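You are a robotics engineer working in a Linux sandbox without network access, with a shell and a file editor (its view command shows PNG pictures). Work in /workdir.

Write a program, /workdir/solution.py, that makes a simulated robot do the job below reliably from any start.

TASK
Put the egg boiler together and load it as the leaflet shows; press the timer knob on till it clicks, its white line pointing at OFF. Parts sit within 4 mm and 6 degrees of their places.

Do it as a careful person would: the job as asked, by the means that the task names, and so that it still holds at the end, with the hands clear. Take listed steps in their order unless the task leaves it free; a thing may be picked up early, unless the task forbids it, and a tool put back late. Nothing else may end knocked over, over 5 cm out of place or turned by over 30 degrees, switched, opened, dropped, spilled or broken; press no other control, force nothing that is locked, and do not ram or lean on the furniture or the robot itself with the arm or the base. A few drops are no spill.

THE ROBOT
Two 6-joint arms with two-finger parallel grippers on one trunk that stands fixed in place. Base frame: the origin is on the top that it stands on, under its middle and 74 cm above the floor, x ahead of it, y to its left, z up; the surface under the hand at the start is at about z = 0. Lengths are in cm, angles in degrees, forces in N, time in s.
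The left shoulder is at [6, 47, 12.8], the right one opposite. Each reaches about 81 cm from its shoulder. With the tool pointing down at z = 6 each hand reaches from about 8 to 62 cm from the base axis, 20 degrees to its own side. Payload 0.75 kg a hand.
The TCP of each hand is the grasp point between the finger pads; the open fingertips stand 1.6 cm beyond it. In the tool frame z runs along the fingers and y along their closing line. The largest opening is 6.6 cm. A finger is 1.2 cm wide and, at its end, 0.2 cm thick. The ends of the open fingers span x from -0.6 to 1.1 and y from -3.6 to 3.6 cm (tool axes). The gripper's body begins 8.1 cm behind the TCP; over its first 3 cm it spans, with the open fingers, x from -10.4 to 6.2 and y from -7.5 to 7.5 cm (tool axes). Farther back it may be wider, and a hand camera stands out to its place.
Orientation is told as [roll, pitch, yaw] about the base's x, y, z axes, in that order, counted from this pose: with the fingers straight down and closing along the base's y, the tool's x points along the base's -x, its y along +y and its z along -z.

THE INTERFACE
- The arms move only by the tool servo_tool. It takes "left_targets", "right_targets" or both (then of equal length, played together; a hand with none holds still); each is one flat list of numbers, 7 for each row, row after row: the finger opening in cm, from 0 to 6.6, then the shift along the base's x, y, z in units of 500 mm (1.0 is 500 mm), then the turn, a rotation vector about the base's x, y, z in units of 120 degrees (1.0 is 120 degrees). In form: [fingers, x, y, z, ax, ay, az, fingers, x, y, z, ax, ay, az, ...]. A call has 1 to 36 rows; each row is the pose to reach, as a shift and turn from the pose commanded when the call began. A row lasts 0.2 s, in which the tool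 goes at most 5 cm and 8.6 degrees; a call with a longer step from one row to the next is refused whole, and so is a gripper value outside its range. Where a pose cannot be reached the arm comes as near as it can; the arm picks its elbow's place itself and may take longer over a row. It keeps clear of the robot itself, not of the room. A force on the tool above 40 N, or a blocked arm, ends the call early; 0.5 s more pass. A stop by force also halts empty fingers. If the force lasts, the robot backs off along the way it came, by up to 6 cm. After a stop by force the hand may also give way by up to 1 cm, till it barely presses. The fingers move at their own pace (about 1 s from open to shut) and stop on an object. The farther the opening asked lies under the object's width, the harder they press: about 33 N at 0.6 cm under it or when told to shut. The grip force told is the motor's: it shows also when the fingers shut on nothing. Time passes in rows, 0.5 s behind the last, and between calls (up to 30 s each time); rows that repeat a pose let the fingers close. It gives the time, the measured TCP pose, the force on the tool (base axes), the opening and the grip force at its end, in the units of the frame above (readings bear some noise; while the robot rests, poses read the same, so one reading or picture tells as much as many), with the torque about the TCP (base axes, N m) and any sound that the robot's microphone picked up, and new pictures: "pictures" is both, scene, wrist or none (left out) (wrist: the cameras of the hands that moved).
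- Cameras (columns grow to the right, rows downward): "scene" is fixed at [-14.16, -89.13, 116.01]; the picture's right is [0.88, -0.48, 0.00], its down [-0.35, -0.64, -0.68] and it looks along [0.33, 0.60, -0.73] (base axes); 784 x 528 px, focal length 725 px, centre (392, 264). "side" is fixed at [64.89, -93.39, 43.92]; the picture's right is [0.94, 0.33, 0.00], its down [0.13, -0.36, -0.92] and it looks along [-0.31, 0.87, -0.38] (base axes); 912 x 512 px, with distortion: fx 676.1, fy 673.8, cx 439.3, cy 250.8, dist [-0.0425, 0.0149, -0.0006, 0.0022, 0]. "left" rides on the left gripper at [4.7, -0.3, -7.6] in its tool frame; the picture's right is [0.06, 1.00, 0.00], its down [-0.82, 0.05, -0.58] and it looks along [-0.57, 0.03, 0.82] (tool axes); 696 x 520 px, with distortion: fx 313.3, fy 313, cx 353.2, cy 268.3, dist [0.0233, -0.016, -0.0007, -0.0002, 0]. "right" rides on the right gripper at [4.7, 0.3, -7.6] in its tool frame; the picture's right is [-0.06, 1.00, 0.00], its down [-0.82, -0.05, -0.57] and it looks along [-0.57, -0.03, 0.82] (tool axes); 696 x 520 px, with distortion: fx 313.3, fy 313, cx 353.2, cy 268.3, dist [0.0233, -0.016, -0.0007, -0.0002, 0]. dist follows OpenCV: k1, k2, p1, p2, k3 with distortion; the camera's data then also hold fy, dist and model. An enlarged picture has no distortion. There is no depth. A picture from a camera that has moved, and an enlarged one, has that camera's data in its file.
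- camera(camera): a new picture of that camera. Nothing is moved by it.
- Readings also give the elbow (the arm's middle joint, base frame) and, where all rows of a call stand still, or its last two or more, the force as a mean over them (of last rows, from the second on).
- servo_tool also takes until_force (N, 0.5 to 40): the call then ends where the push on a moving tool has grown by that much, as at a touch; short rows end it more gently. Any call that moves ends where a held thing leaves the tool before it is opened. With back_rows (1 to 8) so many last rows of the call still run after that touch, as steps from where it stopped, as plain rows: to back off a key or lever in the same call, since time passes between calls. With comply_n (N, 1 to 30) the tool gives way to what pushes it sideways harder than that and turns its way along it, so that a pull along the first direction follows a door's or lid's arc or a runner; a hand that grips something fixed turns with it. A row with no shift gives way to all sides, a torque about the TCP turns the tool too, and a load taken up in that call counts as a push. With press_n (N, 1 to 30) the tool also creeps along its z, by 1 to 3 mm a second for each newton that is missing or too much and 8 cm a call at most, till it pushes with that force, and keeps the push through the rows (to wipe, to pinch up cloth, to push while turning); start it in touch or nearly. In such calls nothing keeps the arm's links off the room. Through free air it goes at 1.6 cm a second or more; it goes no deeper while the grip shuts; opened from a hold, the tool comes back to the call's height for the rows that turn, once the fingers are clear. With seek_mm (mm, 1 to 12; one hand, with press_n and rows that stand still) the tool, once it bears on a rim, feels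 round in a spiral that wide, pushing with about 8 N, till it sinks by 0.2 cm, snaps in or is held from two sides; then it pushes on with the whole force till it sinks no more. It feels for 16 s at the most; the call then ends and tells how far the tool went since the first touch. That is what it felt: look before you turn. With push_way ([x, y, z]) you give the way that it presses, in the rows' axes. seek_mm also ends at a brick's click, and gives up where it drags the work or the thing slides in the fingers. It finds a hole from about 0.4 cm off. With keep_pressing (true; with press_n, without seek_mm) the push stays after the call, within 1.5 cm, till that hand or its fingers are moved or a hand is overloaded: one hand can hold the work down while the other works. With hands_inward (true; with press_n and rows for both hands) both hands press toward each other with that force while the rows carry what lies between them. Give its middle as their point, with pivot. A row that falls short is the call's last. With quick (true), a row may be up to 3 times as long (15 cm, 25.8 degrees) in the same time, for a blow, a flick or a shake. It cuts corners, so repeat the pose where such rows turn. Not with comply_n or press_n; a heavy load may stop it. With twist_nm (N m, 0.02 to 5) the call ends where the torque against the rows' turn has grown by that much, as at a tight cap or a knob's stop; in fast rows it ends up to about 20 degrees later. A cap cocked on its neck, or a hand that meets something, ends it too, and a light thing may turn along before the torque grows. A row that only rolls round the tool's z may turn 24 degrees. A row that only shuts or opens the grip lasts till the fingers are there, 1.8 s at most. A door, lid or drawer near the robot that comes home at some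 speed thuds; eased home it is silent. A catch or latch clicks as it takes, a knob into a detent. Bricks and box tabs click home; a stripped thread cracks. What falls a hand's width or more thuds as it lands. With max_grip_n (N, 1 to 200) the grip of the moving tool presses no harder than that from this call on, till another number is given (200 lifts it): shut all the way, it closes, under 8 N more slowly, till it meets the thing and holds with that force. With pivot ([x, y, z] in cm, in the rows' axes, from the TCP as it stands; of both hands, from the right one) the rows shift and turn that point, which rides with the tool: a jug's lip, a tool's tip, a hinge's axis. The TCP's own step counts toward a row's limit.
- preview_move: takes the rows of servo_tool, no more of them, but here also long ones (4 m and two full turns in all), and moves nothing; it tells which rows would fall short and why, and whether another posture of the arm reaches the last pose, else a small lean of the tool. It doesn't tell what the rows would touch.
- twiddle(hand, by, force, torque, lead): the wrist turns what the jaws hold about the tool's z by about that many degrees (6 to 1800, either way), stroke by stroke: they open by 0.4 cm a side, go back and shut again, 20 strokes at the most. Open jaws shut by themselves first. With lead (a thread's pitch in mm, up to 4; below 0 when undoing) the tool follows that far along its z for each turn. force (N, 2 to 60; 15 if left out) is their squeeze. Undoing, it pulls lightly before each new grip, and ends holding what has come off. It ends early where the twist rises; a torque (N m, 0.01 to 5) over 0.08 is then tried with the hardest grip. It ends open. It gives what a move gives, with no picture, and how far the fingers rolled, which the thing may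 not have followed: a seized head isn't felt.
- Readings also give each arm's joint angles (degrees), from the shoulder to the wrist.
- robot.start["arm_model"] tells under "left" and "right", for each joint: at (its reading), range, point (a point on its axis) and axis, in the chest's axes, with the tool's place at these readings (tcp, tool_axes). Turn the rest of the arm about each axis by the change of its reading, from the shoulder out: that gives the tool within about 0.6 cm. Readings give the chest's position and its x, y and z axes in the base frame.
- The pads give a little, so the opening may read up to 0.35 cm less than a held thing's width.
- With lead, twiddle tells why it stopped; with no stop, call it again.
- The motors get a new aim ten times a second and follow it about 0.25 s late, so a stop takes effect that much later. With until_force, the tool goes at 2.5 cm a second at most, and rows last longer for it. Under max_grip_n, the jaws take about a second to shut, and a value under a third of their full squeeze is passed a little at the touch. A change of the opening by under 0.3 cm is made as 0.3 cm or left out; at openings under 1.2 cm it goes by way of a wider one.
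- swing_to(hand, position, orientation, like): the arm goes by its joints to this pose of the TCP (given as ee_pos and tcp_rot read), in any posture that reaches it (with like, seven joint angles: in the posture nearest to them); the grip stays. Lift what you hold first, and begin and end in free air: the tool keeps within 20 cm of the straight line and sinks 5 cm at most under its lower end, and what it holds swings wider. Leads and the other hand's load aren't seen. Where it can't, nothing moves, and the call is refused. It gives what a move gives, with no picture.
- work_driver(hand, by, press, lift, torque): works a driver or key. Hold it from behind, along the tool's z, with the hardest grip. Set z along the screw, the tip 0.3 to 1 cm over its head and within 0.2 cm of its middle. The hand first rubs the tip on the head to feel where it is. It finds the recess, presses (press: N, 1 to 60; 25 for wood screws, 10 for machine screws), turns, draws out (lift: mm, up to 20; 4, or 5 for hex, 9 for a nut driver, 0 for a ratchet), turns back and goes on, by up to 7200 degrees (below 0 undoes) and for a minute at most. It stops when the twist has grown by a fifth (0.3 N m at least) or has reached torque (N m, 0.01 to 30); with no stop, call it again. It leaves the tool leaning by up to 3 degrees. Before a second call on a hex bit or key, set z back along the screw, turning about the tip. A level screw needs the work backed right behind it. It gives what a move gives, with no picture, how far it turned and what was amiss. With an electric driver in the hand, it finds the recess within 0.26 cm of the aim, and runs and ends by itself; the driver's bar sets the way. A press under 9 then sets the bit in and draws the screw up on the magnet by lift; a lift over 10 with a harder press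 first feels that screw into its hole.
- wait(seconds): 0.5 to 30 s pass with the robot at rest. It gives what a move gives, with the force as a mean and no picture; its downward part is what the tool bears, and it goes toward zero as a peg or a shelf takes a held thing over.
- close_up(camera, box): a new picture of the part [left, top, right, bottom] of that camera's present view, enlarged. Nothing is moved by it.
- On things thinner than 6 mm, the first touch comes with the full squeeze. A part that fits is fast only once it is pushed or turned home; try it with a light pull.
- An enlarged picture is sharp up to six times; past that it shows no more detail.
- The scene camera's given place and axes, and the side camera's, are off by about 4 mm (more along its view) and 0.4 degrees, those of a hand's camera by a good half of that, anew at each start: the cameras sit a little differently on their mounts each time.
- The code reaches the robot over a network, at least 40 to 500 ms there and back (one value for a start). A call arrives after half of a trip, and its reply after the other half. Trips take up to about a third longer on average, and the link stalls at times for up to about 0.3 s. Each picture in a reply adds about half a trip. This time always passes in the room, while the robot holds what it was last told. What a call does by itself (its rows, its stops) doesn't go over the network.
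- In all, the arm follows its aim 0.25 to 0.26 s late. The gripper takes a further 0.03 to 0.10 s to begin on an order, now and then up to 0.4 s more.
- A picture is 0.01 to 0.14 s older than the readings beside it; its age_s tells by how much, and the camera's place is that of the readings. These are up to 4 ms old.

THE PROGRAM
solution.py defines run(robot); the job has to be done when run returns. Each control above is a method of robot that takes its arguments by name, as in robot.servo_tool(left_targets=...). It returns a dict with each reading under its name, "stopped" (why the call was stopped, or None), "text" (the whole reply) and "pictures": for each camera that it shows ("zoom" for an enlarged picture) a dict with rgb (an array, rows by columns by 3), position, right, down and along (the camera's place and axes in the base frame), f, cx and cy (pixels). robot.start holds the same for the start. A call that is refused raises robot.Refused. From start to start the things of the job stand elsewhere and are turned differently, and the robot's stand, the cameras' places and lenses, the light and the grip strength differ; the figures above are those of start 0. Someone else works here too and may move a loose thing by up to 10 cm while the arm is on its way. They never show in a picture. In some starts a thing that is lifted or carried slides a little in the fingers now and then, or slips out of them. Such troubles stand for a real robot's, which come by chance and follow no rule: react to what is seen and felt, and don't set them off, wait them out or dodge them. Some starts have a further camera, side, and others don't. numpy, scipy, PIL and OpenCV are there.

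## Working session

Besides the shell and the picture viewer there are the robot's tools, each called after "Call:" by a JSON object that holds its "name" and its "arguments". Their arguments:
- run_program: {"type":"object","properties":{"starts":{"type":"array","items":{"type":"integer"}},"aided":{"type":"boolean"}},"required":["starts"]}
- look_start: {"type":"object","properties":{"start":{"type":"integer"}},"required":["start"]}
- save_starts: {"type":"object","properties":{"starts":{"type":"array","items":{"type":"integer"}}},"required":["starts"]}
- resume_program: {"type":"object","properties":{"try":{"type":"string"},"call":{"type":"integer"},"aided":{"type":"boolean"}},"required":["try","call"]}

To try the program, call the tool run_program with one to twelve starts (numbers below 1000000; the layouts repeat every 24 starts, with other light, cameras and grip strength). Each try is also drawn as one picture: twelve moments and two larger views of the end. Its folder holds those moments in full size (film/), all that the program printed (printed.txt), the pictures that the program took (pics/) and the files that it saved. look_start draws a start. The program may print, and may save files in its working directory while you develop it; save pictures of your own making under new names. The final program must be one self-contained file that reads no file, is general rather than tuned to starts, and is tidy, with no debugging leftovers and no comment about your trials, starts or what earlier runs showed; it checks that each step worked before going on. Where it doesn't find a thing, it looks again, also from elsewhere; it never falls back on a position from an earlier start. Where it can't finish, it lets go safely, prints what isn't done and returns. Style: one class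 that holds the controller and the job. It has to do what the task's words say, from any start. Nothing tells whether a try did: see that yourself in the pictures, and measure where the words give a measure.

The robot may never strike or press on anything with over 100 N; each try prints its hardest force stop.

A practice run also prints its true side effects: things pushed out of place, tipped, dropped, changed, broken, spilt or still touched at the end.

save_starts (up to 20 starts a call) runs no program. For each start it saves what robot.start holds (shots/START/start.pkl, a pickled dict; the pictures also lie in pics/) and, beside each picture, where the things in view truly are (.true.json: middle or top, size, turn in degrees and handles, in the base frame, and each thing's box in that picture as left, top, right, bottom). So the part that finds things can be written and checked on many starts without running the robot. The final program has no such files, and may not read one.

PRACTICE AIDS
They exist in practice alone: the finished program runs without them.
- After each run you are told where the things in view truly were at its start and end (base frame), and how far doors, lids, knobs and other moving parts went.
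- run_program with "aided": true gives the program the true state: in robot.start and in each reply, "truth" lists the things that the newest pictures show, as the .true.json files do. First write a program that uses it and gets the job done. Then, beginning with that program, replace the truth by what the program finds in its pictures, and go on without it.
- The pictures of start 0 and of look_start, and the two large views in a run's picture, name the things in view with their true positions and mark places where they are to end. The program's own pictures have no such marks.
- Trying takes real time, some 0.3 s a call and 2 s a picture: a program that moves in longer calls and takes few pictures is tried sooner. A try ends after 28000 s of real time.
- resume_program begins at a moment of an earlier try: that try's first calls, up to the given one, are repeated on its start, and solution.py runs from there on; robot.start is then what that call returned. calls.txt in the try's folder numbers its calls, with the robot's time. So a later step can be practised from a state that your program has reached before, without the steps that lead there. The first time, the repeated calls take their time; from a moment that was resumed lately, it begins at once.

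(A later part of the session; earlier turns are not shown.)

```bash
cd /workdir; cat dev.py; ls runs/034_start137 runs/034_start137/film; cat runs/034_start137/printed.txt; ls runs/034_start137/pics | grep png | sed -n 435,500p | tr '\n' ' '
```

```text
import sys, os, pickle, time, traceback
sys.path.insert(0,'/workdir')
from core import *
import core
np.set_printoptions(suppress=True,precision=2,linewidth=170)
NAMES={'egg boiler base':'base','water dish':'dish','red egg rack':'egg rack','white cup rack':'cup rack','poaching cup':'cup','timer knob':'knob','steam ring':'ring','boiler lid':'lid','white egg':'egg'}
def truth_mid(t):
    return np.array(t['centre'],float)
class Rec:
    """records replies (pictures by index) so that a run can be replayed offline"""
    def __init__(s,robot): s._r=robot; s.start=robot.start; s.Refused=robot.Refused; s.calls=[]; s.nz=0; s.truth=robot.start.get('truth'); s.t={}; s.alltruth={}
    def __getattr__(s,k):
        f=getattr(s._r,k)
        def g(**kw):
            t=time.time(); r=f(**kw); s.t[k]=s.t.get(k,0)+time.time()-t
            d={a:b for a,b in r.items() if a!='pictures'}; d['pictures']={a:{x:y for x,y in p.items() if x!='rgb'} for a,p in r.get('pictures',{}).items()}
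            if 'zoom' in d['pictures']: d['nz']=s.nz; s.nz+=1
            if r.get('truth'): s.truth=r['truth']; s.alltruth.update({(t['name'],tuple(np.round(t['centre']))):t for t in s.truth})
            s.calls.append((k,kw,d)); return r
        return g
class Dev(EggBoilerJob):
    depth=0; fits=None; keep=True
    def __init__(s,robot):
        s.fits=[]; super().__init__(robot)
    def log(s,*a): print('[%d z%d]'%(len(s.robot.calls)+getattr(s.robot,'base',0),s.robot.nz-1),*a)
    def state(s): return dict(more=dict(begun=set(s.begun),done=set(s.done)),snap=s.snapshot(),joints=dict(s.joints),reading={k:v for k,v in s.reading.items() if k not in('pictures','text','arm_model')})
    def err(s,name):
        if not s.robot.truth or name not in s.local or name in HANDS: return ''
        m=s.middle(name); c=[t for t in s.robot.truth if NAMES.get(t['name'])==kind_of(name)]
        if not c: return 'no truth'
        t=min(c,key=lambda t:norm(truth_mid(t)-m)); T=s.pose(name); tilt=np.degrees(np.arccos(np.clip(T[2,2],-1,1)))
        if name=='cup rack': m=moved(T,np.array([[0,0,2.3]]))[0]
        if name=='knob': m=moved(T,np.array([[0,0,.9]]))[0]
        if name=='base': m=moved(T,np.array([[2.5,0,3.9]]))[0]
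        if kind_of(name)=='cup': m=moved(T,np.array([[0,0,1.4]]))[0]
        o='err %s tilt %.1f/%s'%(m-truth_mid(t),tilt,t['tilt']); n=SHAPES[kind_of(name)]['turns']
        if n: p=360/n; o+=' yaw %.1f'%((np.degrees(np.arctan2(T[1,0],T[0,0]))-(t['yaw']-90)+p/2)%p-p/2)
        return o
    def picture(s,*a,**k):
        v=super().picture(*a,**k)
        if v: v['nz']=s.robot.nz-1
        return v
    def fit(s,view,name,*a,**k):
        r=super().fit(view,name,*a,**k); s.sup=r; s.sups=getattr(s,"sups",[])+[None if r is None else round(float(r),2)]
        return r
    def rec(s,op,view,name,pre,res,**k):
        if s.keep:
            pre['snap']=pre['snap'][:3]+({k:v.astype(np.float32) for k,v in pre['snap'][3].items()},pre['snap'][4])
            s.fits.append(dict(op=op,view={a:b for a,b in view.items() if a not in('image',)},name=name,pre=pre,post=s.snapshot()[:3],res=res,sups=s.sups,truth=s.robot.truth,**k))
    def track(s,view,name):
        pre=s.state(); s.sups=[]; r=super().track(view,name)
        if r is not None: s.log('track',view['frame'][:5]+str(view['nz']),name,bool(r),s.sups,s.err(name)); s.rec('track',view,name,pre,r)
        return r
    def find(s,view,name,*a,**k):
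        pre=s.state(); s.sups=[]; r=super().find(view,name,*a,**k)
        if r or s.sups and max(x or 0 for x in s.sups)>.3: s.log('find',view['frame'][:5]+str(view['nz']),name,r,s.sups,s.err(name))
        s.rec('find',view,name,pre,r,args=a)
        return r
    def find_fingers(s,hand):
        T=s.local[hand+' camera']; r=super().find_fingers(hand); D=s.local[hand+' camera']
        s.log('fingers',hand,r,round(s.sup,2),D[:3,3]-T[:3,3],np.degrees(turn_of(D@inv(T)))); return r
    def rel(s,name,ref='base'):
        D=inv(s.pose(ref))@s.pose(name); return '%s in %s %s turn %s'%(name,ref,D[:3,3],np.degrees(turn_of(D)) if SHAPES[kind_of(name)]['turns'] else D[:2,2]*57.3)
    def follow(s,hand,path,*a,**k):
        r=super().follow(hand,path,*a,**k); extra=[l for l in s.reading['text'].split('\n') if l and not l.startswith(('left_','right_','chest','clock','truth','left j','right j','stops so far'))]
        if not r or extra: s.log('FOLLOW',r,extra)
        return r
    def glide(s,hand,T,*a,**k):
        s.misses=[]; r=super().glide(hand,T,*a,**k); D=T@inv(s.pose(hand))
        s.log('glide',a,np.array([m for m,p in zip(s.misses,[None]+s.misses) if m!=p]),'left',(T-s.pose(hand))[:3,3],np.degrees(turn_of(D)),'F',s.reading[hand+'_force']); return r
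    def miss(s,hand,T):
        r=super().miss(hand,T); s.misses=getattr(s,'misses',[])+[r]; return r
    def travel(s,hand,T,*a,**k):
        t=s.reading['clock']; t0=time.process_time(); r=super().travel(hand,T,*a,**k); s.log('travel',hand,T[:3,3],'q',np.degrees(s.joints[hand]).round(),'miss',(T-s.pose(hand))[:3,3],'%.1fs cpu %.1f'%(s.reading['clock']-t,time.process_time()-t0)); return r
    def fingers(s,hand,*a,**k):
        r=super().fingers(hand,*a,**k); s.log('fingers',a,r,s.reading[hand+'_finger_force']); return r
    def route(s,name):
        r=super().route(name); A=s.pose(name)@r[1]; s.grasp=r[1]; s.log('ROUTE',name,r[0],'z',A[:3,2],'y',A[:3,1],'stop' if r[2] is not None else '',s.middle(name)); return r
    def look(s,camera,*names,**k):
        r=super().look(camera,*names,**k); n=names[-1]
        if n in s.local and s.parent[n] in HANDS:
            D=s.local[n]@s.grasp; s.log('  in hand: shift',D[:3,3],'turn',np.degrees(turn_of(D)),'|',s.rel(n))
        elif n in s.local and s.parent[n]: s.log('  placed:',s.rel(n))
        return r
    def survey(s):
        super().survey()
        for n in PARTS:
            if n not in s.local: s.log('MISSING',n)
    def watch(s,like,*names):
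        r=super().watch(like,*names)
        for n in names:
            if s.parent[n] in HANDS:
                D=s.local[n]@s.grasp; s.log('  in hand: shift',D[:3,3],'turn',np.degrees(turn_of(D)),'|',s.rel(n),s.true(n))
            else: s.log('  placed:',s.rel(n),'misfit %.2f'%s.misfit(n),s.true(n))
        return r
    def true(s,n):
        t=s.robot.truth
        if not t: return ''
        s.base_t=next((x for x in t if x['name']=='egg boiler base'),getattr(s,'base_t',None)); c=[x for x in t if NAMES.get(x['name'])==kind_of(n)]
        if not c or not s.base_t: return ''
        x=min(c,key=lambda x:norm(truth_mid(x)-s.middle(n))); B=rigid(s.base_t['centre'])@about(2,(s.base_t['yaw']-90)*DEG)@rigid((-2.5,0,-3.9))
        return 'TRUE %s tilt %s yaw %s'%(moved(inv(B),truth_mid(x)[None])[0],x['tilt'],(x['yaw']-s.base_t['yaw']+180)%360-180)
    def locate(s,name): s.log('LOCATE',name); return super().locate(name)
    def guard(s,f,*a):
        try: return f(*a)
        except Exception as e:
            if type(e) is not RuntimeError: print('Error',traceback.format_exc())
            raise
    def move(s,name): s.log('MOVE',name); return s.guard(super().move,name)
    def recover(s,name): s.log('RECOVER',name); return s.guard(super().recover,name)
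    def assemble(s): return s.guard(super().assemble)
    def press(s,hand,T,force):
        q=s.joints[hand].copy(); super().press(hand,T,force); s.log('PRESS',force,s.clicked,s.reading[hand+'_force'],np.degrees(s.joints[hand]-q),'z',T[:3,2],s.true('knob'))
    def press_home(s): s.log('HOME'); return s.guard(super().press_home)
    def install(s,name):
        d={k:v for k,v in s.__dict__.items() if k not in('robot','fits')}; d['reading']={k:v for k,v in s.reading.items() if k!='pictures'}
        n=len(s.robot.calls)+s.robot.base
        if CK: pickle.dump(d,open('ck_%d.pkl'%n,'wb'))
        s.log('INSTALL',name,'call',n,'clock',s.reading['clock']); r=super().install(name)
        for m in s.known():
            if kind_of(m)==name: s.log('DONE',s.rel(m),'misfit %.2f'%s.misfit(m),s.true(m))
CK=True
def go(robot,cls=Dev,main=None,resume=None):
    rec=Rec(robot); t=time.time(); rec.base=0
    if resume:
        import glob
        d='/workdir/runs/'+resume[0]; job=cls.__new__(cls); job.__dict__.update(pickle.load(open(d+'/ck_%d.pkl'%resume[1],'rb'))); job.robot=rec; job.fits=[]; job.__dict__.setdefault('tries',Counter()); rec.base=resume[1]
        rec.start=pickle.load(open(d+'/rec.pkl','rb'))['start']; job.note(robot.start) if 'left_ee_pos' in robot.start else 0
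        main=main or cls.run; job.survey=lambda:job.__dict__.pop("survey")
    else: job=cls(rec)
    try: (main or cls.run)(job)
    except Exception: traceback.print_exc(file=sys.stdout)
    print('offsets',{h:np.degrees(job.offset[h]) for h in HANDS})
    st=rec.start
    pickle.dump(dict(start=st,calls=rec.calls,fits=job.fits,end=job.state()),open('rec.pkl','wb'))
    print('real %.0f s'%(time.time()-t),{k:round(v) for k,v in rec.t.items()})
    print(' '*2000)

class Dropper(Dev):
    """recovery test: opens the fingers at a random row of a carry"""
    CHANCE={'knob':.5,'dish':.5,'egg rack':.5,'egg':0,'ring':.6,'cup rack':.6,'cup':.4,'lid':.8}
    def place(s,name,hand,stop):
        if not hasattr(s,'dropped'): s.dropped=set(); s.rng=np.random.default_rng(int(os.getcwd().split('start')[-1].split('_')[0]))
        s.armed=name not in s.dropped and s.rng.random()<s.CHANCE[kind_of(name)]; s.dropped.add(name)
        try: return super().place(name,hand,stop)
        finally: s.armed=False
    def travel(s,hand,T,pace=4):
        name=s.held(hand)
        if not (getattr(s,'armed',False) and name): return super().travel(hand,T,pace)
        s.armed=False; path=s.paced(hand,s.way(hand,T),pace); k=int(s.rng.integers(2,min(len(path),33))); real=s.robot
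        class Cut:
            def __getattr__(_,a): return getattr(real,a)
            def servo_tool(_,**kw):
                rows=np.reshape(kw[hand+'_targets'],(-1,7)); rows[k-1:,0]=min(GRIPS[kind_of(name)].width+1.3,6.6); return real.servo_tool(**{hand+'_targets':rows.ravel().tolist()})
        s.robot=Cut()
        try: s.follow(hand,path[:k+2],0)
        finally: s.robot=real
        at=s.middle(name); s.robot.wait(seconds=1.5); s.robot.camera(camera='scene')
        c=[t for t in s.robot.truth or [] if NAMES.get(t['name'])==kind_of(name)]; t=min(c,key=lambda t:norm(truth_mid(t)[:2]-at[:2])) if c else None
        s.log('DROP',name,'row %d/%d'%(k,len(path)),'from',at,'landed',t and (t['centre'],'tilt',t['tilt']),'base',s.pose('base')[:2,3])
        raise Setback('dropped')
    def install(s,name):
        return super().install(name)

class KnobDropper(Dropper):
    """recovery test for the first two parts only"""
    CHANCE={'knob':1,'dish':0}
    def assemble(s):
        s.install('knob'); s.install('dish')
runs/034_start137:
calls.txt
film
film.png
pics
printed.txt
solution.py

runs/034_start137/film:
00_0s.png
01_39s.png
02_69s.png
03_114s.png
04_146s.png
05_210s.png
06_288s.png
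07_431s.png
08_540s.png
09_745s.png
10_874s.png
11_1000s.png
Trying again: the left arm was stopped: stopped in row 12 (left hand): the held thing left the tool; the commanded pose is now the measured one.
Trying again: the boiler is not where it was.
Trying again: the fingers missed the cup 1.
Trying again: the cup 1 is nowhere to be seen.
Trying again: the cup 1 is nowhere to be seen.
Stopping: the cup 1 could not be seated.
Not in place: cup 1, cup 2, lid.
```

```bash
cd /workdir; cat mont.py; cat ed.py; cat meas.py; cat fin.py; wc -l runs/034_start137/calls.txt; head -5 runs/034_start137/calls.txt | cut -c1-250
```

```text
import sys, cv2, numpy as np
def mont(files, out, cols=3, scale=1.0, labels=None):
    ims=[]
    for i,f in enumerate(files):
        im=cv2.imread(f) if isinstance(f,str) else f
        if im is None: im=np.zeros((100,100,3),np.uint8)
        im=cv2.resize(im,None,fx=scale,fy=scale,interpolation=cv2.INTER_AREA if scale<1 else cv2.INTER_CUBIC)
        t=labels[i] if labels else (f[-28:] if isinstance(f,str) else str(i))
        cv2.putText(im,t,(4,16),0,0.5,(0,255,255),1)
        ims.append(im)
    h=max(i.shape[0] for i in ims); w=max(i.shape[1] for i in ims)
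    rows=(len(ims)+cols-1)//cols
    M=np.zeros((rows*h,cols*w,3),np.uint8)
    for k,im in enumerate(ims):
        M[(k//cols)*h:(k//cols)*h+im.shape[0],(k%cols)*w:(k%cols)*w+im.shape[1]]=im
    cv2.imwrite(out,M)
if __name__=='__main__':
    mont(sys.argv[4:],sys.argv[1],int(sys.argv[2]),float(sys.argv[3]))
"""tiny edit helpers: from ed import *; load('core.py'); rep(a,b); swap(start,end,new); store()"""
S={}
def load(f): S['f']=f; S['s']=open(f).read()
def rep(a,b,n=1):
    assert S['s'].count(a)==n,(a,S['s'].count(a)); S['s']=S['s'].replace(a,b)
def swap(start,end,new):
    s=S['s']; assert s.count(start)==1,(start,s.count(start)); i=s.index(start); k=s.index(end,i); S['s']=s[:i]+new+s[k:]
def store(): open(S['f'],'w').write(S['s'])
"""offsets (mm) from pasted end poses: start base(x y yaw) dish rack(x y yaw) 4 eggs ring cuprack(x y yaw) 2 cups lid knob(x y yaw)"""
import sys, numpy as np
for line in open(sys.argv[1]):
    v=list(map(float,line.split()))
    if not v: continue
    s=int(v.pop(0)); take=lambda n:[v.pop(0) for _ in range(n)]
    bx,by,byaw=take(3); a=np.radians(byaw-90); R=np.array([[np.cos(a),-np.sin(a)],[np.sin(a),np.cos(a)]]); o=np.array([bx,by])-R@[2.5,0]
    def off(p,c): return 10*min(np.linalg.norm(R.T@(np.array(p)-o)-k) for k in np.array(c,float))
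    def yaw(y,p): return (y-byaw+p/2)%p-p/2
    E=[(3.1,3.1),(3.1,-3.1),(-3.1,3.1),(-3.1,-3.1)]; C=[(0,4.1),(0,-4.1)]; Z=[(0,0)]
    r=dict(dish=off(take(2),Z),rack=off(take(2),Z)); t=[yaw(take(1)[0],90)]
    r['egg']=max(off(take(2),E) for _ in range(4)); r['ring']=off(take(2),Z); r['cuprack']=off(take(2),Z); t.append(yaw(take(1)[0],180))
    r['cup']=max(off(take(2),C) for _ in range(2)); r['lid']=off(take(2),Z); r['knob']=off(take(2),[(10.83,0)]); t.append(yaw(take(1)[0],360))
    assert not v
    print(s,' '.join('%s %.1f'%k for k in r.items()),'| turn rack/cuprack/knob',t)
# fin.py RUN: true final offsets (base frame) per kind from the DONE lines
import re,glob,sys,numpy as np
NOM={'knob':[(10.83,0)],'egg':[(a,b) for a in(3.1,-3.1) for b in(3.1,-3.1)],'cup':[(0,4.1),(0,-4.1)]}
for d in sorted(glob.glob('runs/%03d_*'%int(sys.argv[1]))):
    o=[]
    for l in open(d+'/printed.txt'):
        m=re.search(r'DONE (.*?) in base \[(.*?)\].*misfit (\S+) TRUE \[(.*?)\] tilt (\S+) yaw (\S+)',l)
        if m:
            k=m[1].rstrip(' 1234'); t=np.array(m[4].split(),float); e=min(np.hypot(*(t[:2]-n)) for n in NOM.get(k,[(0,0)]))
            y='' if k not in('knob','egg rack','cup rack') else '/%+d'%((float(m[6])+45)%90-45)
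            o.append('%s %02d%s%s'%(k.replace('egg rack','ER').replace('cup rack','CR')[:2],e*100,y,'t'+m[5] if float(m[5])>1 else ''))
    print(d[9:].ljust(8),' '.join(o))
571 runs/034_start137/calls.txt
1 2.5 s servo_tool
2 6.3 s servo_tool
3 9.7 s servo_tool
4 9.8 s close_up
5 10.0 s close_up
```

```bash
cd /workdir; ls runs/034_start137/pics | head -5; ls runs/034_start137/pics | grep png | tail -130 | tr '\n' ' '; tail -130 runs/034_start137/calls.txt | tr '\n' ';' | cut -c1-4000
```

```text
000_left.json
000_left.png
000_right.json
000_right.png
000_scene.json
320_zoom.png 321_zoom.png 323_zoom.png 324_zoom.png 329_zoom.png 330_zoom.png 336_zoom.png 337_zoom.png 339_zoom.png 341_zoom.png 345_zoom.png 348_zoom.png 349_zoom.png 351_zoom.png 352_zoom.png 358_zoom.png 359_zoom.png 364_zoom.png 365_zoom.png 367_zoom.png 369_zoom.png 375_zoom.png 377_zoom.png 378_zoom.png 380_zoom.png 381_zoom.png 384_zoom.png 385_zoom.png 389_zoom.png 390_zoom.png 393_zoom.png 396_zoom.png 403_zoom.png 405_zoom.png 406_zoom.png 408_zoom.png 409_zoom.png 412_zoom.png 413_zoom.png 418_zoom.png 419_zoom.png 423_zoom.png 425_zoom.png 427_zoom.png 428_zoom.png 430_zoom.png 432_zoom.png 439_zoom.png 445_zoom.png 446_zoom.png 448_zoom.png 449_zoom.png 451_zoom.png 453_zoom.png 457_zoom.png 459_zoom.png 460_zoom.png 462_zoom.png 463_zoom.png 466_zoom.png 467_zoom.png 470_zoom.png 471_zoom.png 479_zoom.png 481_zoom.png 483_zoom.png 488_zoom.png 489_zoom.png 491_zoom.png 493_zoom.png 495_zoom.png 497_zoom.png 499_zoom.png 502_zoom.png 504_zoom.png 506_zoom.png 508_zoom.png 511_zoom.png 513_zoom.png 516_zoom.png 517_zoom.png 520_zoom.png 522_zoom.png 530_zoom.png 533_zoom.png 534_zoom.png 536_zoom.png 537_zoom.png 539_zoom.png 541_zoom.png 543_zoom.png 544_zoom.png 546_zoom.png 548_zoom.png 550_zoom.png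 551_zoom.png 553_zoom.png 556_zoom.png 558_zoom.png 560_zoom.png 564_zoom.png 566_zoom.png 567_zoom.png 569_zoom.png 571_zoom.png 573_zoom.png 574_zoom.png 576_zoom.png 580_zoom.png 582_zoom.png 584_zoom.png 586_zoom.png 588_zoom.png 590_zoom.png 593_zoom.png 594_zoom.png 595_zoom.png 597_zoom.png 599_zoom.png 601_zoom.png 603_zoom.png 605_zoom.png 606_zoom.png 610_zoom.png 611_zoom.png 613_zoom.png 615_zoom.png 617_zoom.png 619_zoom.png 621_zoom.png 442 745.3 s close_up;443 746.0 s close_up;444 748.8 s servo_tool;445 748.9 s close_up;446 752.7 s servo_tool;447 752.8 s close_up;448 757.3 s servo_tool;449 757.4 s close_up;450 761.3 s servo_tool;451 761.4 s close_up;452 765.5 s servo_tool;453 765.6 s close_up;454 768.9 s servo_tool;455 772.8 s servo_tool;456 772.9 s close_up;457 775.7 s servo_tool;458 775.8 s close_up;459 779.3 s servo_tool;460 779.4 s close_up;461 783.5 s servo_tool;462 783.6 s close_up;463 787.1 s servo_tool;464 787.2 s close_up;465 790.9 s servo_tool;466 791.0 s close_up;467 794.3 s servo_tool;468 798.0 s servo_tool;469 798.0 s close_up;470 798.6 s close_up;471 804.0 s servo_tool;472 807.0 s servo_tool;473 807.1 s close_up;474 809.1 s servo_tool;475 809.2 s close_up;476 811.0 s servo_tool;477 812.0 s servo_tool;478 813.0 s servo_tool;479 819.5 s servo_tool;480 820.7 s servo_tool;481 822.7 s servo_tool;482 826.0 s servo_tool;483 826.0 s close_up;484 829.4 s servo_tool;485 829.5 s close_up;486 830.0 s close_up;487 833.4 s servo_tool;488 833.5 s close_up;489 833.9 s close_up;490 840.5 s servo_tool;491 840.6 s close_up;492 843.6 s servo_tool;493 843.7 s close_up;494 847.1 s servo_tool;495 847.2 s close_up;496 847.7 s close_up;497 855.6 s servo_tool;498 855.7 s close_up;499 860.1 s servo_tool;500 860.2 s close_up;501 863.5 s servo_tool;502 863.6 s close_up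;503 864.2 s close_up;504 869.7 s servo_tool;505 869.8 s close_up;506 874.2 s servo_tool;507 874.3 s close_up;508 877.7 s servo_tool;509 877.8 s close_up;510 882.6 s servo_tool;511 882.7 s close_up;512 887.0 s servo_tool;513 890.4 s servo_tool;514 893.8 s servo_tool;515 893.9 s close_up;516 896.9 s servo_tool;517 897.0 s close_up;518 897.8 s close_up;519 904.0 s servo_tool;520 904.1 s close_up;521 908.5 s servo_tool;522 908.6 s close_up;523 911.6 s servo_tool;524 911.7 s close_up;525 912.3 s close_up;526 914.6 s servo_tool;527 914.7 s close_up;528 919.2 s servo_tool;529 922.6 s servo_tool;530 922.7 s close_up;531 925.6 s servo_tool;532 925.7 s close_up;533 929.8 s servo_tool;534 929.9 s close_up;535 934.3 s servo_tool;536 934.4 s close_up;537 937.4 s servo_tool;538 937.5 s close_up;539 940.4 s servo_tool;540 940.5 s close_up;541 944.9 s servo_tool;542 948.3 s servo_tool;543 948.4 s close_up;544 948.6 s close_up;545 949.5 s close_up;546 954.4 s servo_tool;547 954.5 s close_up;548 958.5 s servo_tool;549 958.6 s close_up;550 962.8 s servo_tool;551 962.9 s close_up;552 965.9 s servo_tool;553 966.0 s close_up;554 969.0 s servo_tool;555 969.1 s close_up;556 969.7 s close_up;557 973.2 s servo_tool;558 976.9 s servo_tool;559 977.0 s close_up;560 977.2 s close_up;561 980.2 s servo_tool;562 980.3 s close_up;563 984.5 s servo_tool;564 984.6 s close_up;565 988.8 s servo_tool;566 988.9 s close_up;567 992.0 s servo_tool;568 992.1 s close_up;569 995.4 s servo_tool;570 995.5 s close_up;571 999.6 s servo_tool;
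```

```bash
cd /workdir; P=runs/034_start137/pics; python3 mont.py view/a.png 4 0.5 $P/{459,460,462,463,466,467,470,471,479,481,483,488,489,491,493,495}_zoom.png; sed -n 355,442p runs/034_start137/calls.txt | tr '\n' ';' | sed 's/servo_tool/S/g; s/close_up/C/g'
```

```text
355 602.6 s S;356 603.6 s S;357 604.6 s S;358 605.6 s S;359 607.4 s S;360 609.2 s S;361 609.3 s C;362 613.4 s S;363 613.4 s C;364 614.0 s C;365 615.8 s S;366 615.8 s C;367 616.3 s C;368 617.4 s S;369 619.0 s S;370 619.1 s C;371 619.6 s C;372 620.8 s S;373 622.4 s S;374 624.4 s S;375 626.6 s S;376 626.7 s C;377 627.2 s C;378 632.5 s S;379 635.6 s S;380 635.7 s C;381 639.4 s S;382 639.5 s C;383 642.7 s S;384 642.8 s C;385 643.2 s C;386 648.8 s S;387 648.9 s C;388 650.8 s S;389 650.9 s C;390 652.6 s S;391 653.6 s S;392 654.7 s S;393 655.7 s S;394 657.7 s S;395 659.5 s S;396 659.6 s C;397 663.6 s S;398 665.2 s S;399 667.3 s S;400 669.5 s S;401 669.6 s C;402 670.2 s C;403 672.7 s S;404 672.8 s C;405 673.2 s C;406 679.4 s S;407 679.5 s C;408 681.4 s S;409 681.5 s C;410 683.4 s S;411 685.6 s S;412 687.4 s S;413 687.5 s C;414 693.3 s S;415 693.4 s C;416 693.8 s C;417 695.8 s S;418 695.9 s C;419 696.3 s C;420 698.3 s S;421 700.4 s S;422 700.5 s C;423 700.8 s C;424 704.7 s S;425 704.8 s C;426 705.3 s C;427 708.2 s S;428 713.4 s S;429 716.2 s S;430 718.2 s S;431 719.6 s S;432 721.6 s S;433 724.9 s S;434 725.0 s C;435 728.5 s S;436 728.5 s C;437 733.4 s S;438 733.5 s C;439 737.9 s S;440 741.4 s S;441 745.2 s S;442 745.3 s C;
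```

View /workdir/view/a.png

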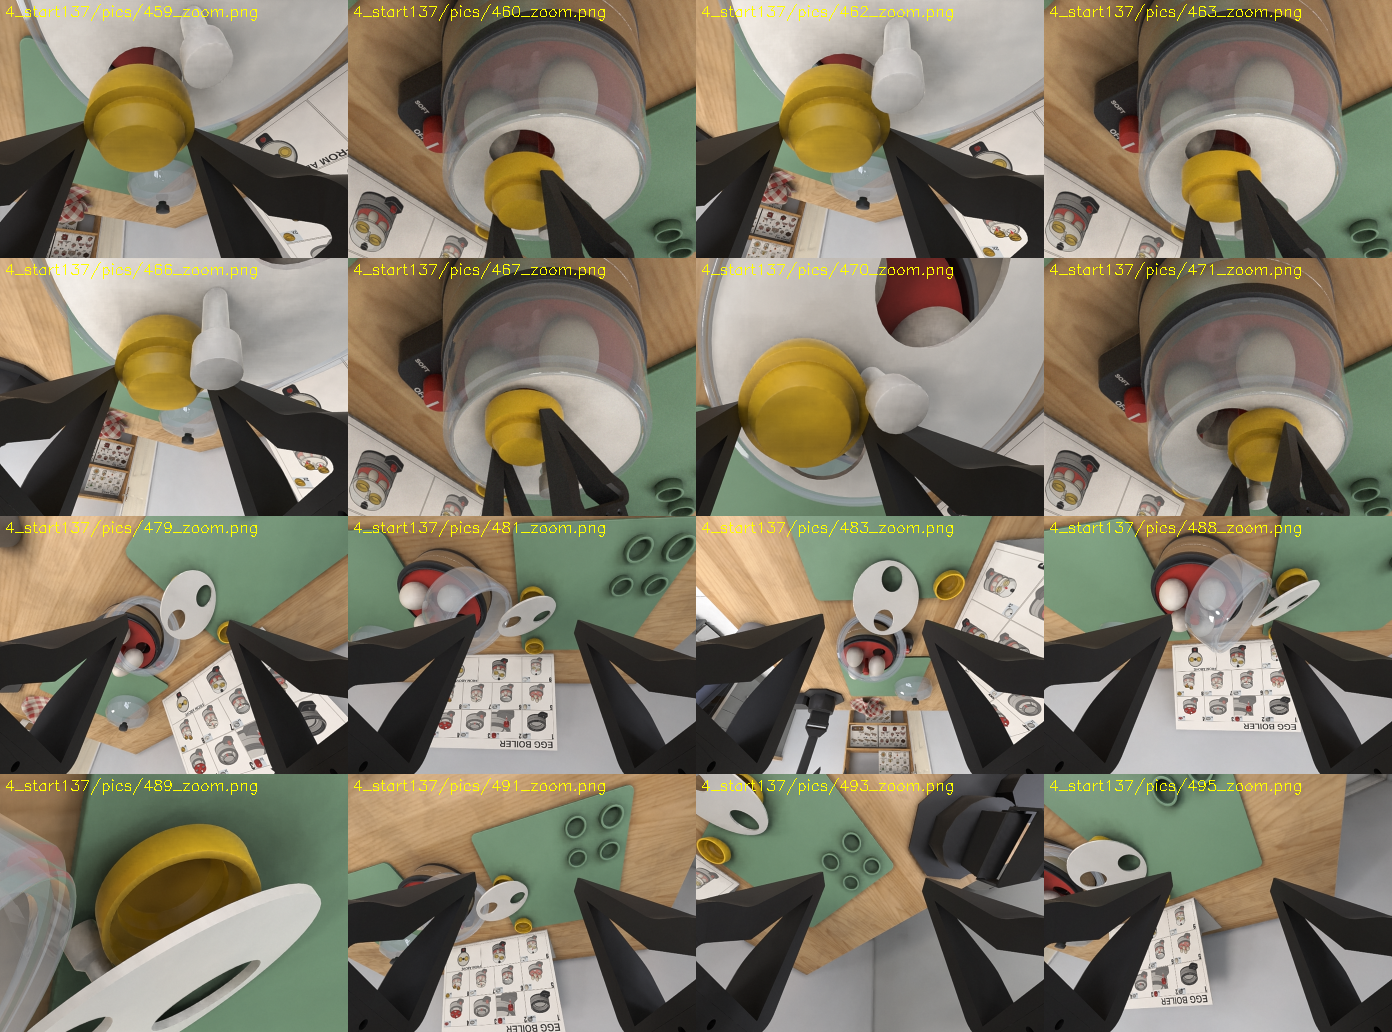

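```bash
cd /workdir; grep -H "DROP" runs/031_*/printed.txt runs/032_*/printed.txt | sed 's/runs\///; s/\/printed.txt//; s/\[[0-9]* z[0-9]*\]//' | cut -c1-170 | sort -k3,4; echo; for d in runs/031_* runs/032_*; do echo $d $(grep -h "Not in place\|put together" $d/printed.txt); done
```

```text
031_start110: DROP cup 1 row 9/18 from [40.79  9.95 19.17] landed ([42.4, 13.9, 2.2], 'tilt', 0) base [38.82  1.37]
031_start114: DROP cup 2 row 5/22 from [41.62 11.23 15.41] landed ([40.6, 15.5, 2.2], 'tilt', 0) base [40.16 -2.06]
031_start115: DROP cup 2 row 12/25 from [48.65  8.13 24.71] landed ([54.0, 8.1, 2.7], 'tilt', 90) base [37.92  0.29]
031_start118: DROP cup 2 row 3/26 from [50.75  9.53 13.79] landed ([50.1, 10.2, 2.2], 'tilt', 0) base [38.96 -5.77]
031_start110: DROP cup rack row 14/15 from [38.89  1.35 18.23] landed ([37.7, -2.6, 16.1], 'tilt', 0) base [38.85  1.42]
031_start114: DROP cup rack row 9/19 from [ 31.84 -11.3   19.07] landed ([29.0, -15.6, 3.1], 'tilt', 0) base [40.13 -1.97]
031_start115: DROP cup rack row 4/14 from [ 30.6  -18.24  18.57] landed ([29.7, -19.3, 3.1], 'tilt', 0) base [37.93  0.32]
031_start114: DROP dish row 3/19 from [ 31.79 -33.51  10.93] landed ([27.9, -37.0, 1.6], 'tilt', 0) base [39.98 -1.93]
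031_start117: DROP dish row 5/20 from [ 35.65 -29.18  12.59] landed ([30.1, -36.0, 1.6], 'tilt', 0) base [38.08  0.36]
031_start108: DROP egg rack row 2/12 from [30.3  17.53 13.78] landed ([29.3, 19.0, 3.4], 'tilt', 0) base [37.95 -0.15]
031_start117: DROP egg rack row 8/12 from [37.07  3.18 13.85] landed ([33.4, 13.0, 6.9], 'tilt', 33) base [38.14  0.32]
031_start118: DROP egg rack row 12/14 from [38.97 -5.63 14.25] landed ([38.6, -5.8, 9.6], 'tilt', 0) base [38.97 -5.72]
031_start111: DROP knob row 12/16 from [28.81  0.58 10.93] landed ([48.6, -12.5, 4.5], 'tilt', 1) base [39.7  -0.43]
031_start112: DROP knob row 12/16 from [28.11 -4.16 11.14] landed ([38.6, -3.6, 4.9], 'tilt', 180) base [38.6 -4.7]
031_start113: DROP knob row 25/36 from [40.64 -5.54 21.99] landed ([39.9, -21.3, 1.7], 'tilt', 180) base [32.99 -0.48]
031_start116: DROP knob row 9/16 from [33.05 -2.05 14.02] landed ([35.6, 3.5, 5.7], 'tilt', 81) base [39.11 -0.7 ]
032_start108: DROP knob row 16/17 from [27.04 -0.89  7.31] landed ([24.8, -3.1, 3.9], 'tilt', 0) base [37.86 -0.17]
032_start109: DROP knob row 7/20 from [26.44 -9.19  4.96] landed ([31.7, -10.9, 1.7], 'tilt', 0) base [39.08  0.66]
032_start111: DROP knob row 12/16 from [27.44 -2.59  7.85] landed ([26.9, -5.9, 0.9], 'tilt', 0) base [39.66 -0.47]
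032_start112: DROP knob row 13/17 from [26.77 -7.43  7.48] landed ([28.2, -14.7, 0.9], 'tilt', 0) base [38.59 -4.62]
032_start114: DROP knob row 16/18 from [28.78 -1.66  6.79] landed ([18.9, -6.6, 0.9], 'tilt', 180) base [39.81 -1.88]
032_start116: DROP knob row 10/18 from [ 27.94 -12.67   5.67] landed ([34.1, -15.6, 2.1], 'tilt', 0) base [39.09 -0.66]
032_start119: DROP knob row 9/15 from [24.65 -7.46  5.48] landed ([31.9, -12.1, 1.7], 'tilt', 0) base [36.4   1.74]
032_start97: DROP knob row 4/25 from [44.79 12.95  6.11] landed ([49.1, 8.6, 1.4], 'tilt', 90) base [39.55  0.24]
031_start108: DROP lid row 10/22 from [ 50.62 -18.09  21.17] landed ([51.7, -26.3, 5.0], 'tilt', 0) base [37.9  -0.08]
031_start110: DROP lid row 16/19 from [38.19  1.17 24.16] landed ([43.9, -24.6, 5.0], 'tilt', 180) base [38.85  1.37]
031_start114: DROP lid row 2/19 from [ 51.74 -31.86  15.92] landed ([52.2, -32.8, 5.0], 'tilt', 0) base [40.11 -2.06]
031_start118: DROP lid row 17/21 from [38.22 -6.73 26.67] landed ([53.3, -26.2, 5.1], 'tilt', 144) base [38.97 -5.74]
031_start108: DROP ring row 8/21 from [52.31 24.69 18.38] landed ([53.3, 34.0, 4.2], 'tilt', 0) base [37.9  -0.05]
031_start115: DROP ring row 8/19 from [49.11 17.59 17.55] landed ([52.2, 35.4, 4.2], 'tilt', 0) base [37.92  0.31]
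031_start118: DROP ring row 5/19 from [53.09 21.92 15.94] landed ([53.4, 30.3, 4.2], 'tilt', 0) base [38.98 -5.75]
031_start119: DROP ring row 14/21 from [44.65 11.41 19.51] landed ([48.5, 15.5, 5.2], 'tilt', 13) base [36.48  1.72]

runs/031_start108 The egg boiler is put together and loaded.
runs/031_start109 Not in place: dish, egg rack, egg 1, egg 2, egg 3, egg 4, ring, cup rack, cup 1, cup 2, lid.
runs/031_start110 Not in place: cup rack, cup 1, cup 2, lid.
runs/031_start111 Not in place: knob, dish, egg rack, egg 1, egg 2, egg 3, egg 4, ring, cup rack, cup 1, cup 2, lid.
runs/031_start112 Not in place: knob, dish, egg rack, egg 1, egg 2, egg 3, egg 4, ring, cup rack, cup 1, cup 2, lid.
runs/031_start113 Not in place: knob, dish, egg rack, egg 1, egg 2, egg 3, egg 4, ring, cup rack, cup 1, cup 2, lid.
runs/031_start114 The egg boiler is put together and loaded.
runs/031_start115 Not in place: cup 1, cup 2, lid.
runs/031_start116 Not in place: knob, dish, egg rack, egg 1, egg 2, egg 3, egg 4, ring, cup rack, cup 1, cup 2, lid.
runs/031_start117 Not in place: egg rack, egg 1, egg 2, egg 3, egg 4, ring, cup rack, cup 1, cup 2, lid.
runs/031_start118 Not in place: lid.
runs/031_start119 Not in place: ring, cup rack, cup 1, cup 2, lid.
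runs/032_start108 Not in place: egg rack, egg 1, egg 2, egg 3, egg 4, ring, cup rack, cup 1, cup 2, lid.
runs/032_start109 Not in place: egg rack, egg 1, egg 2, egg 3, egg 4, ring, cup rack, cup 1, cup 2, lid.
runs/032_start111 Not in place: egg rack, egg 1, egg 2, egg 3, egg 4, ring, cup rack, cup 1, cup 2, lid.
runs/032_start112 Not in place: egg rack, egg 1, egg 2, egg 3, egg 4, ring, cup rack, cup 1, cup 2, lid.
runs/032_start114 Not in place: knob, dish, egg rack, egg 1, egg 2, egg 3, egg 4, ring, cup rack, cup 1, cup 2, lid.
runs/032_start116 Not in place: knob, dish, egg rack, egg 1, egg 2, egg 3, egg 4, ring, cup rack, cup 1, cup 2, lid.
runs/032_start119 Not in place: egg rack, egg 1, egg 2, egg 3, egg 4, ring, cup rack, cup 1, cup 2, lid.
runs/032_start97 Not in place: knob, dish, egg rack, egg 1, egg 2, egg 3, egg 4, ring, cup rack, cup 1, cup 2, lid.
```

```bash
cd /workdir; for d in runs/02[4-9]_* runs/030_* runs/03[34]_*; do n=$(grep -c "Trying again.*left the tool" $d/printed.txt); if [ $n -gt 0 ]; then echo $d $n $(grep -B40 "Trying again.*left the tool" $d/printed.txt | grep -o "MOVE .*" | tr '\n' ',' ) $(grep -h "Not in place\|put together" $d/printed.txt); fi; done; ls -d runs/02[4-9]_* runs/030_* runs/03[34]_* | wc -l; nproc; free -g | head -2
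```

```text
runs/024_start13 1 MOVE egg 2,MOVE egg 2, Not in place: egg 1, egg 2, egg 3, egg 4, ring, cup rack, cup 1, cup 2, lid.
runs/024_start34 1 MOVE egg rack, Not in place: egg 1, egg 2, egg 3, ring, cup rack, cup 1, cup 2, lid.
runs/028_start63 2 The egg boiler is put together and loaded.
runs/028_start64 1 The egg boiler is put together and loaded.
runs/028_start69 2 The egg boiler is put together and loaded.
runs/030_start97 1 MOVE lid, The egg boiler is put together and loaded.
runs/030_start98 1 MOVE cup 1, The egg boiler is put together and loaded.
runs/030_start99 1 MOVE ring, Not in place: ring, cup rack, cup 1, cup 2, lid.
runs/033_start126 2 MOVE dish,MOVE dish, The egg boiler is put together and loaded.
runs/034_start137 1 Not in place: cup 1, cup 2, lid.
runs/034_start138 3 The egg boiler is put together and loaded.
runs/034_start143 2 The egg boiler is put together and loaded.
74
2
               total        used        free      shared  buff/cache   available
Mem:               3           0           3           0           0           3
```

```bash
cd /workdir; df -h . | tail -1; cat rep.py replay.py ov.py resid.py dg.py; ls runs/033_start120 | head -30
```

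```text
/dev/vda        252G   14G   68G  18% /
"""offline replay / overlay helpers"""
import sys, glob, pickle, json, os
sys.path.insert(0,'/workdir')
from core import *
import dev, core
from PIL import Image
from mont import mont
class Fake:
    class Refused(Exception): pass
    def __init__(s,start): s.start=start; s.calls=[]; s.nz=0; s.truth=start.get('truth')
def rundir(r):
    return r if os.path.isdir(str(r)) else glob.glob('/workdir/runs/%03d_*'%int(r))[0]
class Run:
    def __init__(s,r,cls=None):
        s.dir=rundir(r); s.d=pickle.load(open(s.dir+'/rec.pkl','rb')); s.fits=s.d['fits']; s.calls=s.d['calls']
        s.zooms=sorted(glob.glob(s.dir+'/pics/*zoom.png'),key=lambda p:int(os.path.basename(p).split('_')[0]))
        s.job=(cls or dev.Dev)(Fake(s.d['start'])); s.job.keep=False
    def rgb(s,nz): return np.array(Image.open(s.zooms[nz]).convert('RGB'))
    def view(s,f):
        v=dict(f['view']); v['image']=cv2.GaussianBlur(s.rgb(v['nz']).astype(np.float32),(0,0),1); return v
    def set(s,f,post=False,keep=False):
        j=s.job; p=f['pre'] if 'pre' in f else f
        if not keep: j.restore(p['snap'])
        j.joints=dict(p['joints']); j.reading=p['reading']; j.robot.truth=f.get('truth'); j.robot.nz=f['view']['nz']+1 if 'view' in f else 0
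        for k,v in p.get('more',{}).items(): setattr(j,k,v)
        if post: j.parent,j.local,j.offset=(dict(x) for x in f['post'])
        return j
    def sel(s,nz=None,name=None,op=None):
        return [f for f in s.fits if (nz is None or f['view']['nz']==nz) and (name is None or f['name']==name) and (op is None or f['op']==op)]
def draw(job,view,rgb,names=None,k=2,edges=None,grip=False):
    im=cv2.resize(rgb,None,fx=k,fy=k,interpolation=cv2.INTER_CUBIC)
    def dots(px,c):
        for p in px: cv2.circle(im,tuple(((p+.5)*k*16-8).astype(int)),14,c,-1,cv2.LINE_AA,4)
    for n in (job.known() if names is None else names):
        if n not in job.local: continue
        e=job.outline(view,n,job.pose(n))
        if e.shape[1]: dots(job.project(view,moved(job.pose(n),e[0]))[0],(0,255,255) if n!='base' else (255,0,255))
    for pts in edges or []: dots(job.project(view,pts)[0],(255,255,0))
    if grip:
        h=view['frame'].split()[0]
        for b in gripper_blocks(job.reading[h+'_gripper_width'])[:4]:
            px=job.project(view,moved(job.pose(h),b))[0]; H=px[ConvexHull(px).vertices]
            cv2.polylines(im,[((H+.5)*k).astype(np.int32)],True,(255,128,0),1)
    return im
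def save(ims,cols=2,out='/workdir/view/a.png',labels=None,width=1600):
    h=max(i.shape[0] for i in ims); w=max(i.shape[1] for i in ims); rows=-(-len(ims)//cols)
    M=np.zeros((rows*h,cols*w,3),np.uint8)
    for i,im in enumerate(ims):
        M[i//cols*h:i//cols*h+im.shape[0],i%cols*w:i%cols*w+im.shape[1]]=im
    s=min(1,width/M.shape[1]); M=cv2.resize(M,None,fx=s,fy=s,interpolation=cv2.INTER_AREA)
    for i,l in enumerate(labels or []): cv2.putText(M,str(l),(int(i%cols*w*s)+4,int(i//cols*h*s)+16),0,.55,(255,255,0),1,cv2.LINE_AA)
    Image.fromarray(M).save(out)
if __name__=='__main__':
    # rep.py RUN cols nz nz ... : overlays of the state after the last fit on each zoom
    R=Run(sys.argv[1]); ims=[]; L=[]
    for nz in sys.argv[3:]:
        pre=nz.endswith('p'); nz=int(nz.rstrip('p')); fs=R.sel(nz)
        if not fs: ims.append(cv2.resize(R.rgb(nz),None,fx=2,fy=2)); L.append('z%d'%nz); continue
        f=fs[0 if pre else -1]; j=R.set(f,post=not pre); ims.append(draw(j,R.view(f),R.rgb(nz))); L.append('z%d %s %s'%(nz,f['view']['frame'][:5],[(g['name'],g['res']) for g in fs][:4]))
    save(ims,int(sys.argv[2]),labels=L)
if os.path.exists('/workdir/view/a.png'): os.remove('/workdir/view/a.png')
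def diag(d,nz,name,S=600):
    """refit with the present code; red = no edge, yellow = offset to the found edge"""
    R=Run(d); f=R.sel(nz,name)[0]; j=R.set(f); v=R.view(f); j.enough=lambda n:-1; j.shown=lambda *a:1; j.sups=[]
    getattr(EggBoilerJob,f['op'])(j,v,name,*f.get('args',())); T=j.pose(name); print(nz,name,j.sups,j.err(name))
    e=j.outline(v,name,T); px,out,_=j.trace(v,T,e); tg,st=j.edges(v,px,out,e,6); im=cv2.resize(R.rgb(nz),None,fx=3,fy=3,interpolation=cv2.INTER_CUBIC)
    r=int((px.max(0)-px.min(0)).max()*1.7); w=max(2,r//150)
    for p,t,s in zip(px,tg,st):
        cv2.circle(im,tuple(((p+.5)*3).astype(int)),w,(255,0,0) if s<.4 else (0,255,255),-1)
        if s>=.4: cv2.line(im,tuple(((p+.5)*3).astype(int)),tuple(((t+.5)*3).astype(int)),(255,255,0),w)
    c=((px.max(0)+px.min(0))*1.5).astype(int); im=im[max(c[1]-r,0):c[1]+r,max(c[0]-r,0):c[0]+r]; k=S/max(im.shape[:2])
    return cv2.resize(im,None,fx=k,fy=k,interpolation=cv2.INTER_AREA if k<1 else cv2.INTER_CUBIC)
# replay.py op kind run[:start].. : redo recorded track/find ops with the present code; old -> new support and error
from rep import *
import re,io,contextlib
op,kind=sys.argv[1:3]; V='-v' in sys.argv; rows=[]
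for r in [a for a in sys.argv[3:] if a!='-v']:
  p=r.split(':')
  for d in sorted(glob.glob('runs/%03d_start%s'%(int(p[0]),p[1] if len(p)>1 else '*'))):
    R=Run(d); out=[]
    for f in R.fits:
        n=f['name']
        if kind_of(n)!=kind or f['op']!=op or len(f['pre']['snap'])<5: continue
        if len(p)>2 and not int(p[2])<=f['view']['nz']<=int(p[3]): continue
        j=R.set(f); j.sups=[]; v=R.view(f); a=f.get('args',())
        if a: a=([np.r_[s,0][:3] for s in a[0]],)
        res=getattr(EggBoilerJob,op)(j,v,n,*a)
        old=[x for x in f['sups'] if x is not None] or [0]; new=[x for x in j.sups if x is not None] or [0]
        pick=max if op=='find' else (lambda s:s[-1] )
        out.append('%s%d%s>%s%d%s'%('' if f['res'] else '!',100*pick(old),'c' if a else '','' if res else '!',100*pick(new),'' if res else '@%d'%v['nz']))
        if V: print(v['nz'],v['frame'][:5],out[-1],j.sups,j.err(n),j.rel(n) if n in j.local and j.parent[n] and 'base' in j.local else '')
    print(d[5:],' '.join(out),flush=True)
# ov.py cols run:start:nz[:name] ... overlays after the (last or named) fit; failed finds are replayed to show their best guess
from rep import *
ims=[];L=[];RS={}
for a in sys.argv[2:]:
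    p=a.split(':'); d='runs/%03d_start%s'%(int(p[0]),p[1]); R=RS.setdefault(d,None) or Run(d); RS[d]=R
    raw=p[2].endswith('r'); pre=p[2].endswith('p'); nz=int(p[2].rstrip('pr')); fs=R.sel(nz,p[3] if len(p)>3 else None)
    if raw or not fs: ims.append(cv2.resize(R.rgb(nz),None,fx=2,fy=2,interpolation=cv2.INTER_CUBIC)); L.append(a); continue
    f=fs[0 if pre else -1]; j=R.set(f,post=not pre); v=R.view(f)
    if f['op']=='find' and not f['res'] and not pre:
        j=R.set(f); j.enough=lambda n:-1; j.shown=lambda *a:1; EggBoilerJob.find(j,v,f['name'],*f['args']); del j.enough,j.shown
    ims.append(draw(j,v,R.rgb(nz),[p[3]] if len(p)>3 else None)); L.append('%s %s %s %s'%(a,f['view']['frame'][:5],f['res'],f['sups'][:4]))
save(ims,int(sys.argv[1]),labels=L,width=1800)
# resid.py kind runs.. : refit every successful zoomed/near fit of this kind and print the mean signed residual (cm, + = real edge lies outside) per model circle
from rep import *
import glob,collections
kind=sys.argv[1]; acc=collections.defaultdict(list); sups=[]; ims=[]
for r in sys.argv[2:]:
  for d in sorted(glob.glob('runs/%03d_*'%int(r))):
    R=Run(d)
    for f in R.fits:
        if kind_of(f['name'])!=kind: continue
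        j=R.set(f,post=True); n=f['name']
        if len(f['pre']['snap'])<5: continue
        if f['op']=='find' and not f['res']:
            if not f['args']: continue
            j=R.set(f); j.enough=lambda n:-1; EggBoilerJob.find(j,R.view(f),n,*f['args']); del j.enough
        if n not in j.local: continue
        v=R.view(f); T=j.pose(n); scale=v['f']/norm(T[:3,3]-j.pose(v['frame'])[:3,3])
        if scale<15: continue
        for _ in range(2): j.put(n,j.pose(n),j.parent[n],(1.5*DEG*(kind!='base')+1e-3,)*2+(.02,),(.3,.3,.3*(kind!='base')+.01)); s=j.fit(v,n)
        if not s: continue
        sups.append(round(float(s),2)); T=j.pose(n)
        e=j.outline(v,n,T,4); px,out,_=j.trace(v,T,e); tg,st=j.edges(v,px,out,e,max(4,.15*scale)); m=((tg-px)*out).sum(1)/scale
        ims.append(draw(j,v,R.rgb(v['nz']),[n]))
        for p,mm,ss,key,nn in zip(e[0],m,st,e[2,:,0],e[1]):
            acc[(('key',int(norm(p[:2])>4.2)) if key else round(float(norm(p[:2])),1),round(float(p[2]),1) if abs(nn[2])>.02 else 'side')].append((mm,ss))
print(sups)
for k,v in sorted(acc.items(),key=str):
    v=np.array(v); g=v[v[:,1]>.4,0]
    if len(v)>30: print(k,len(v),'strong %.2f'%(len(g)/len(v)),'quartiles',np.percentile(g,[25,50,75]).round(3).tolist() if len(g) else '')
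save(ims[:6],3,width=1800)
# dg.py cols run:start:nz:name ...
from rep import *
A=[a.split(':') for a in sys.argv[2:]]
save([diag('runs/%03d_start%s'%(int(p[0]),p[1]),int(p[2]),p[3]) for p in A],int(sys.argv[1]),labels=sys.argv[2:],width=1800)
calls.txt
ck_119.pkl
ck_144.pkl
ck_318.pkl
ck_344.pkl
ck_369.pkl
ck_459.pkl
ck_50.pkl
ck_89.pkl
film
film.png
pics
printed.txt
rec.pkl
solution.py
```

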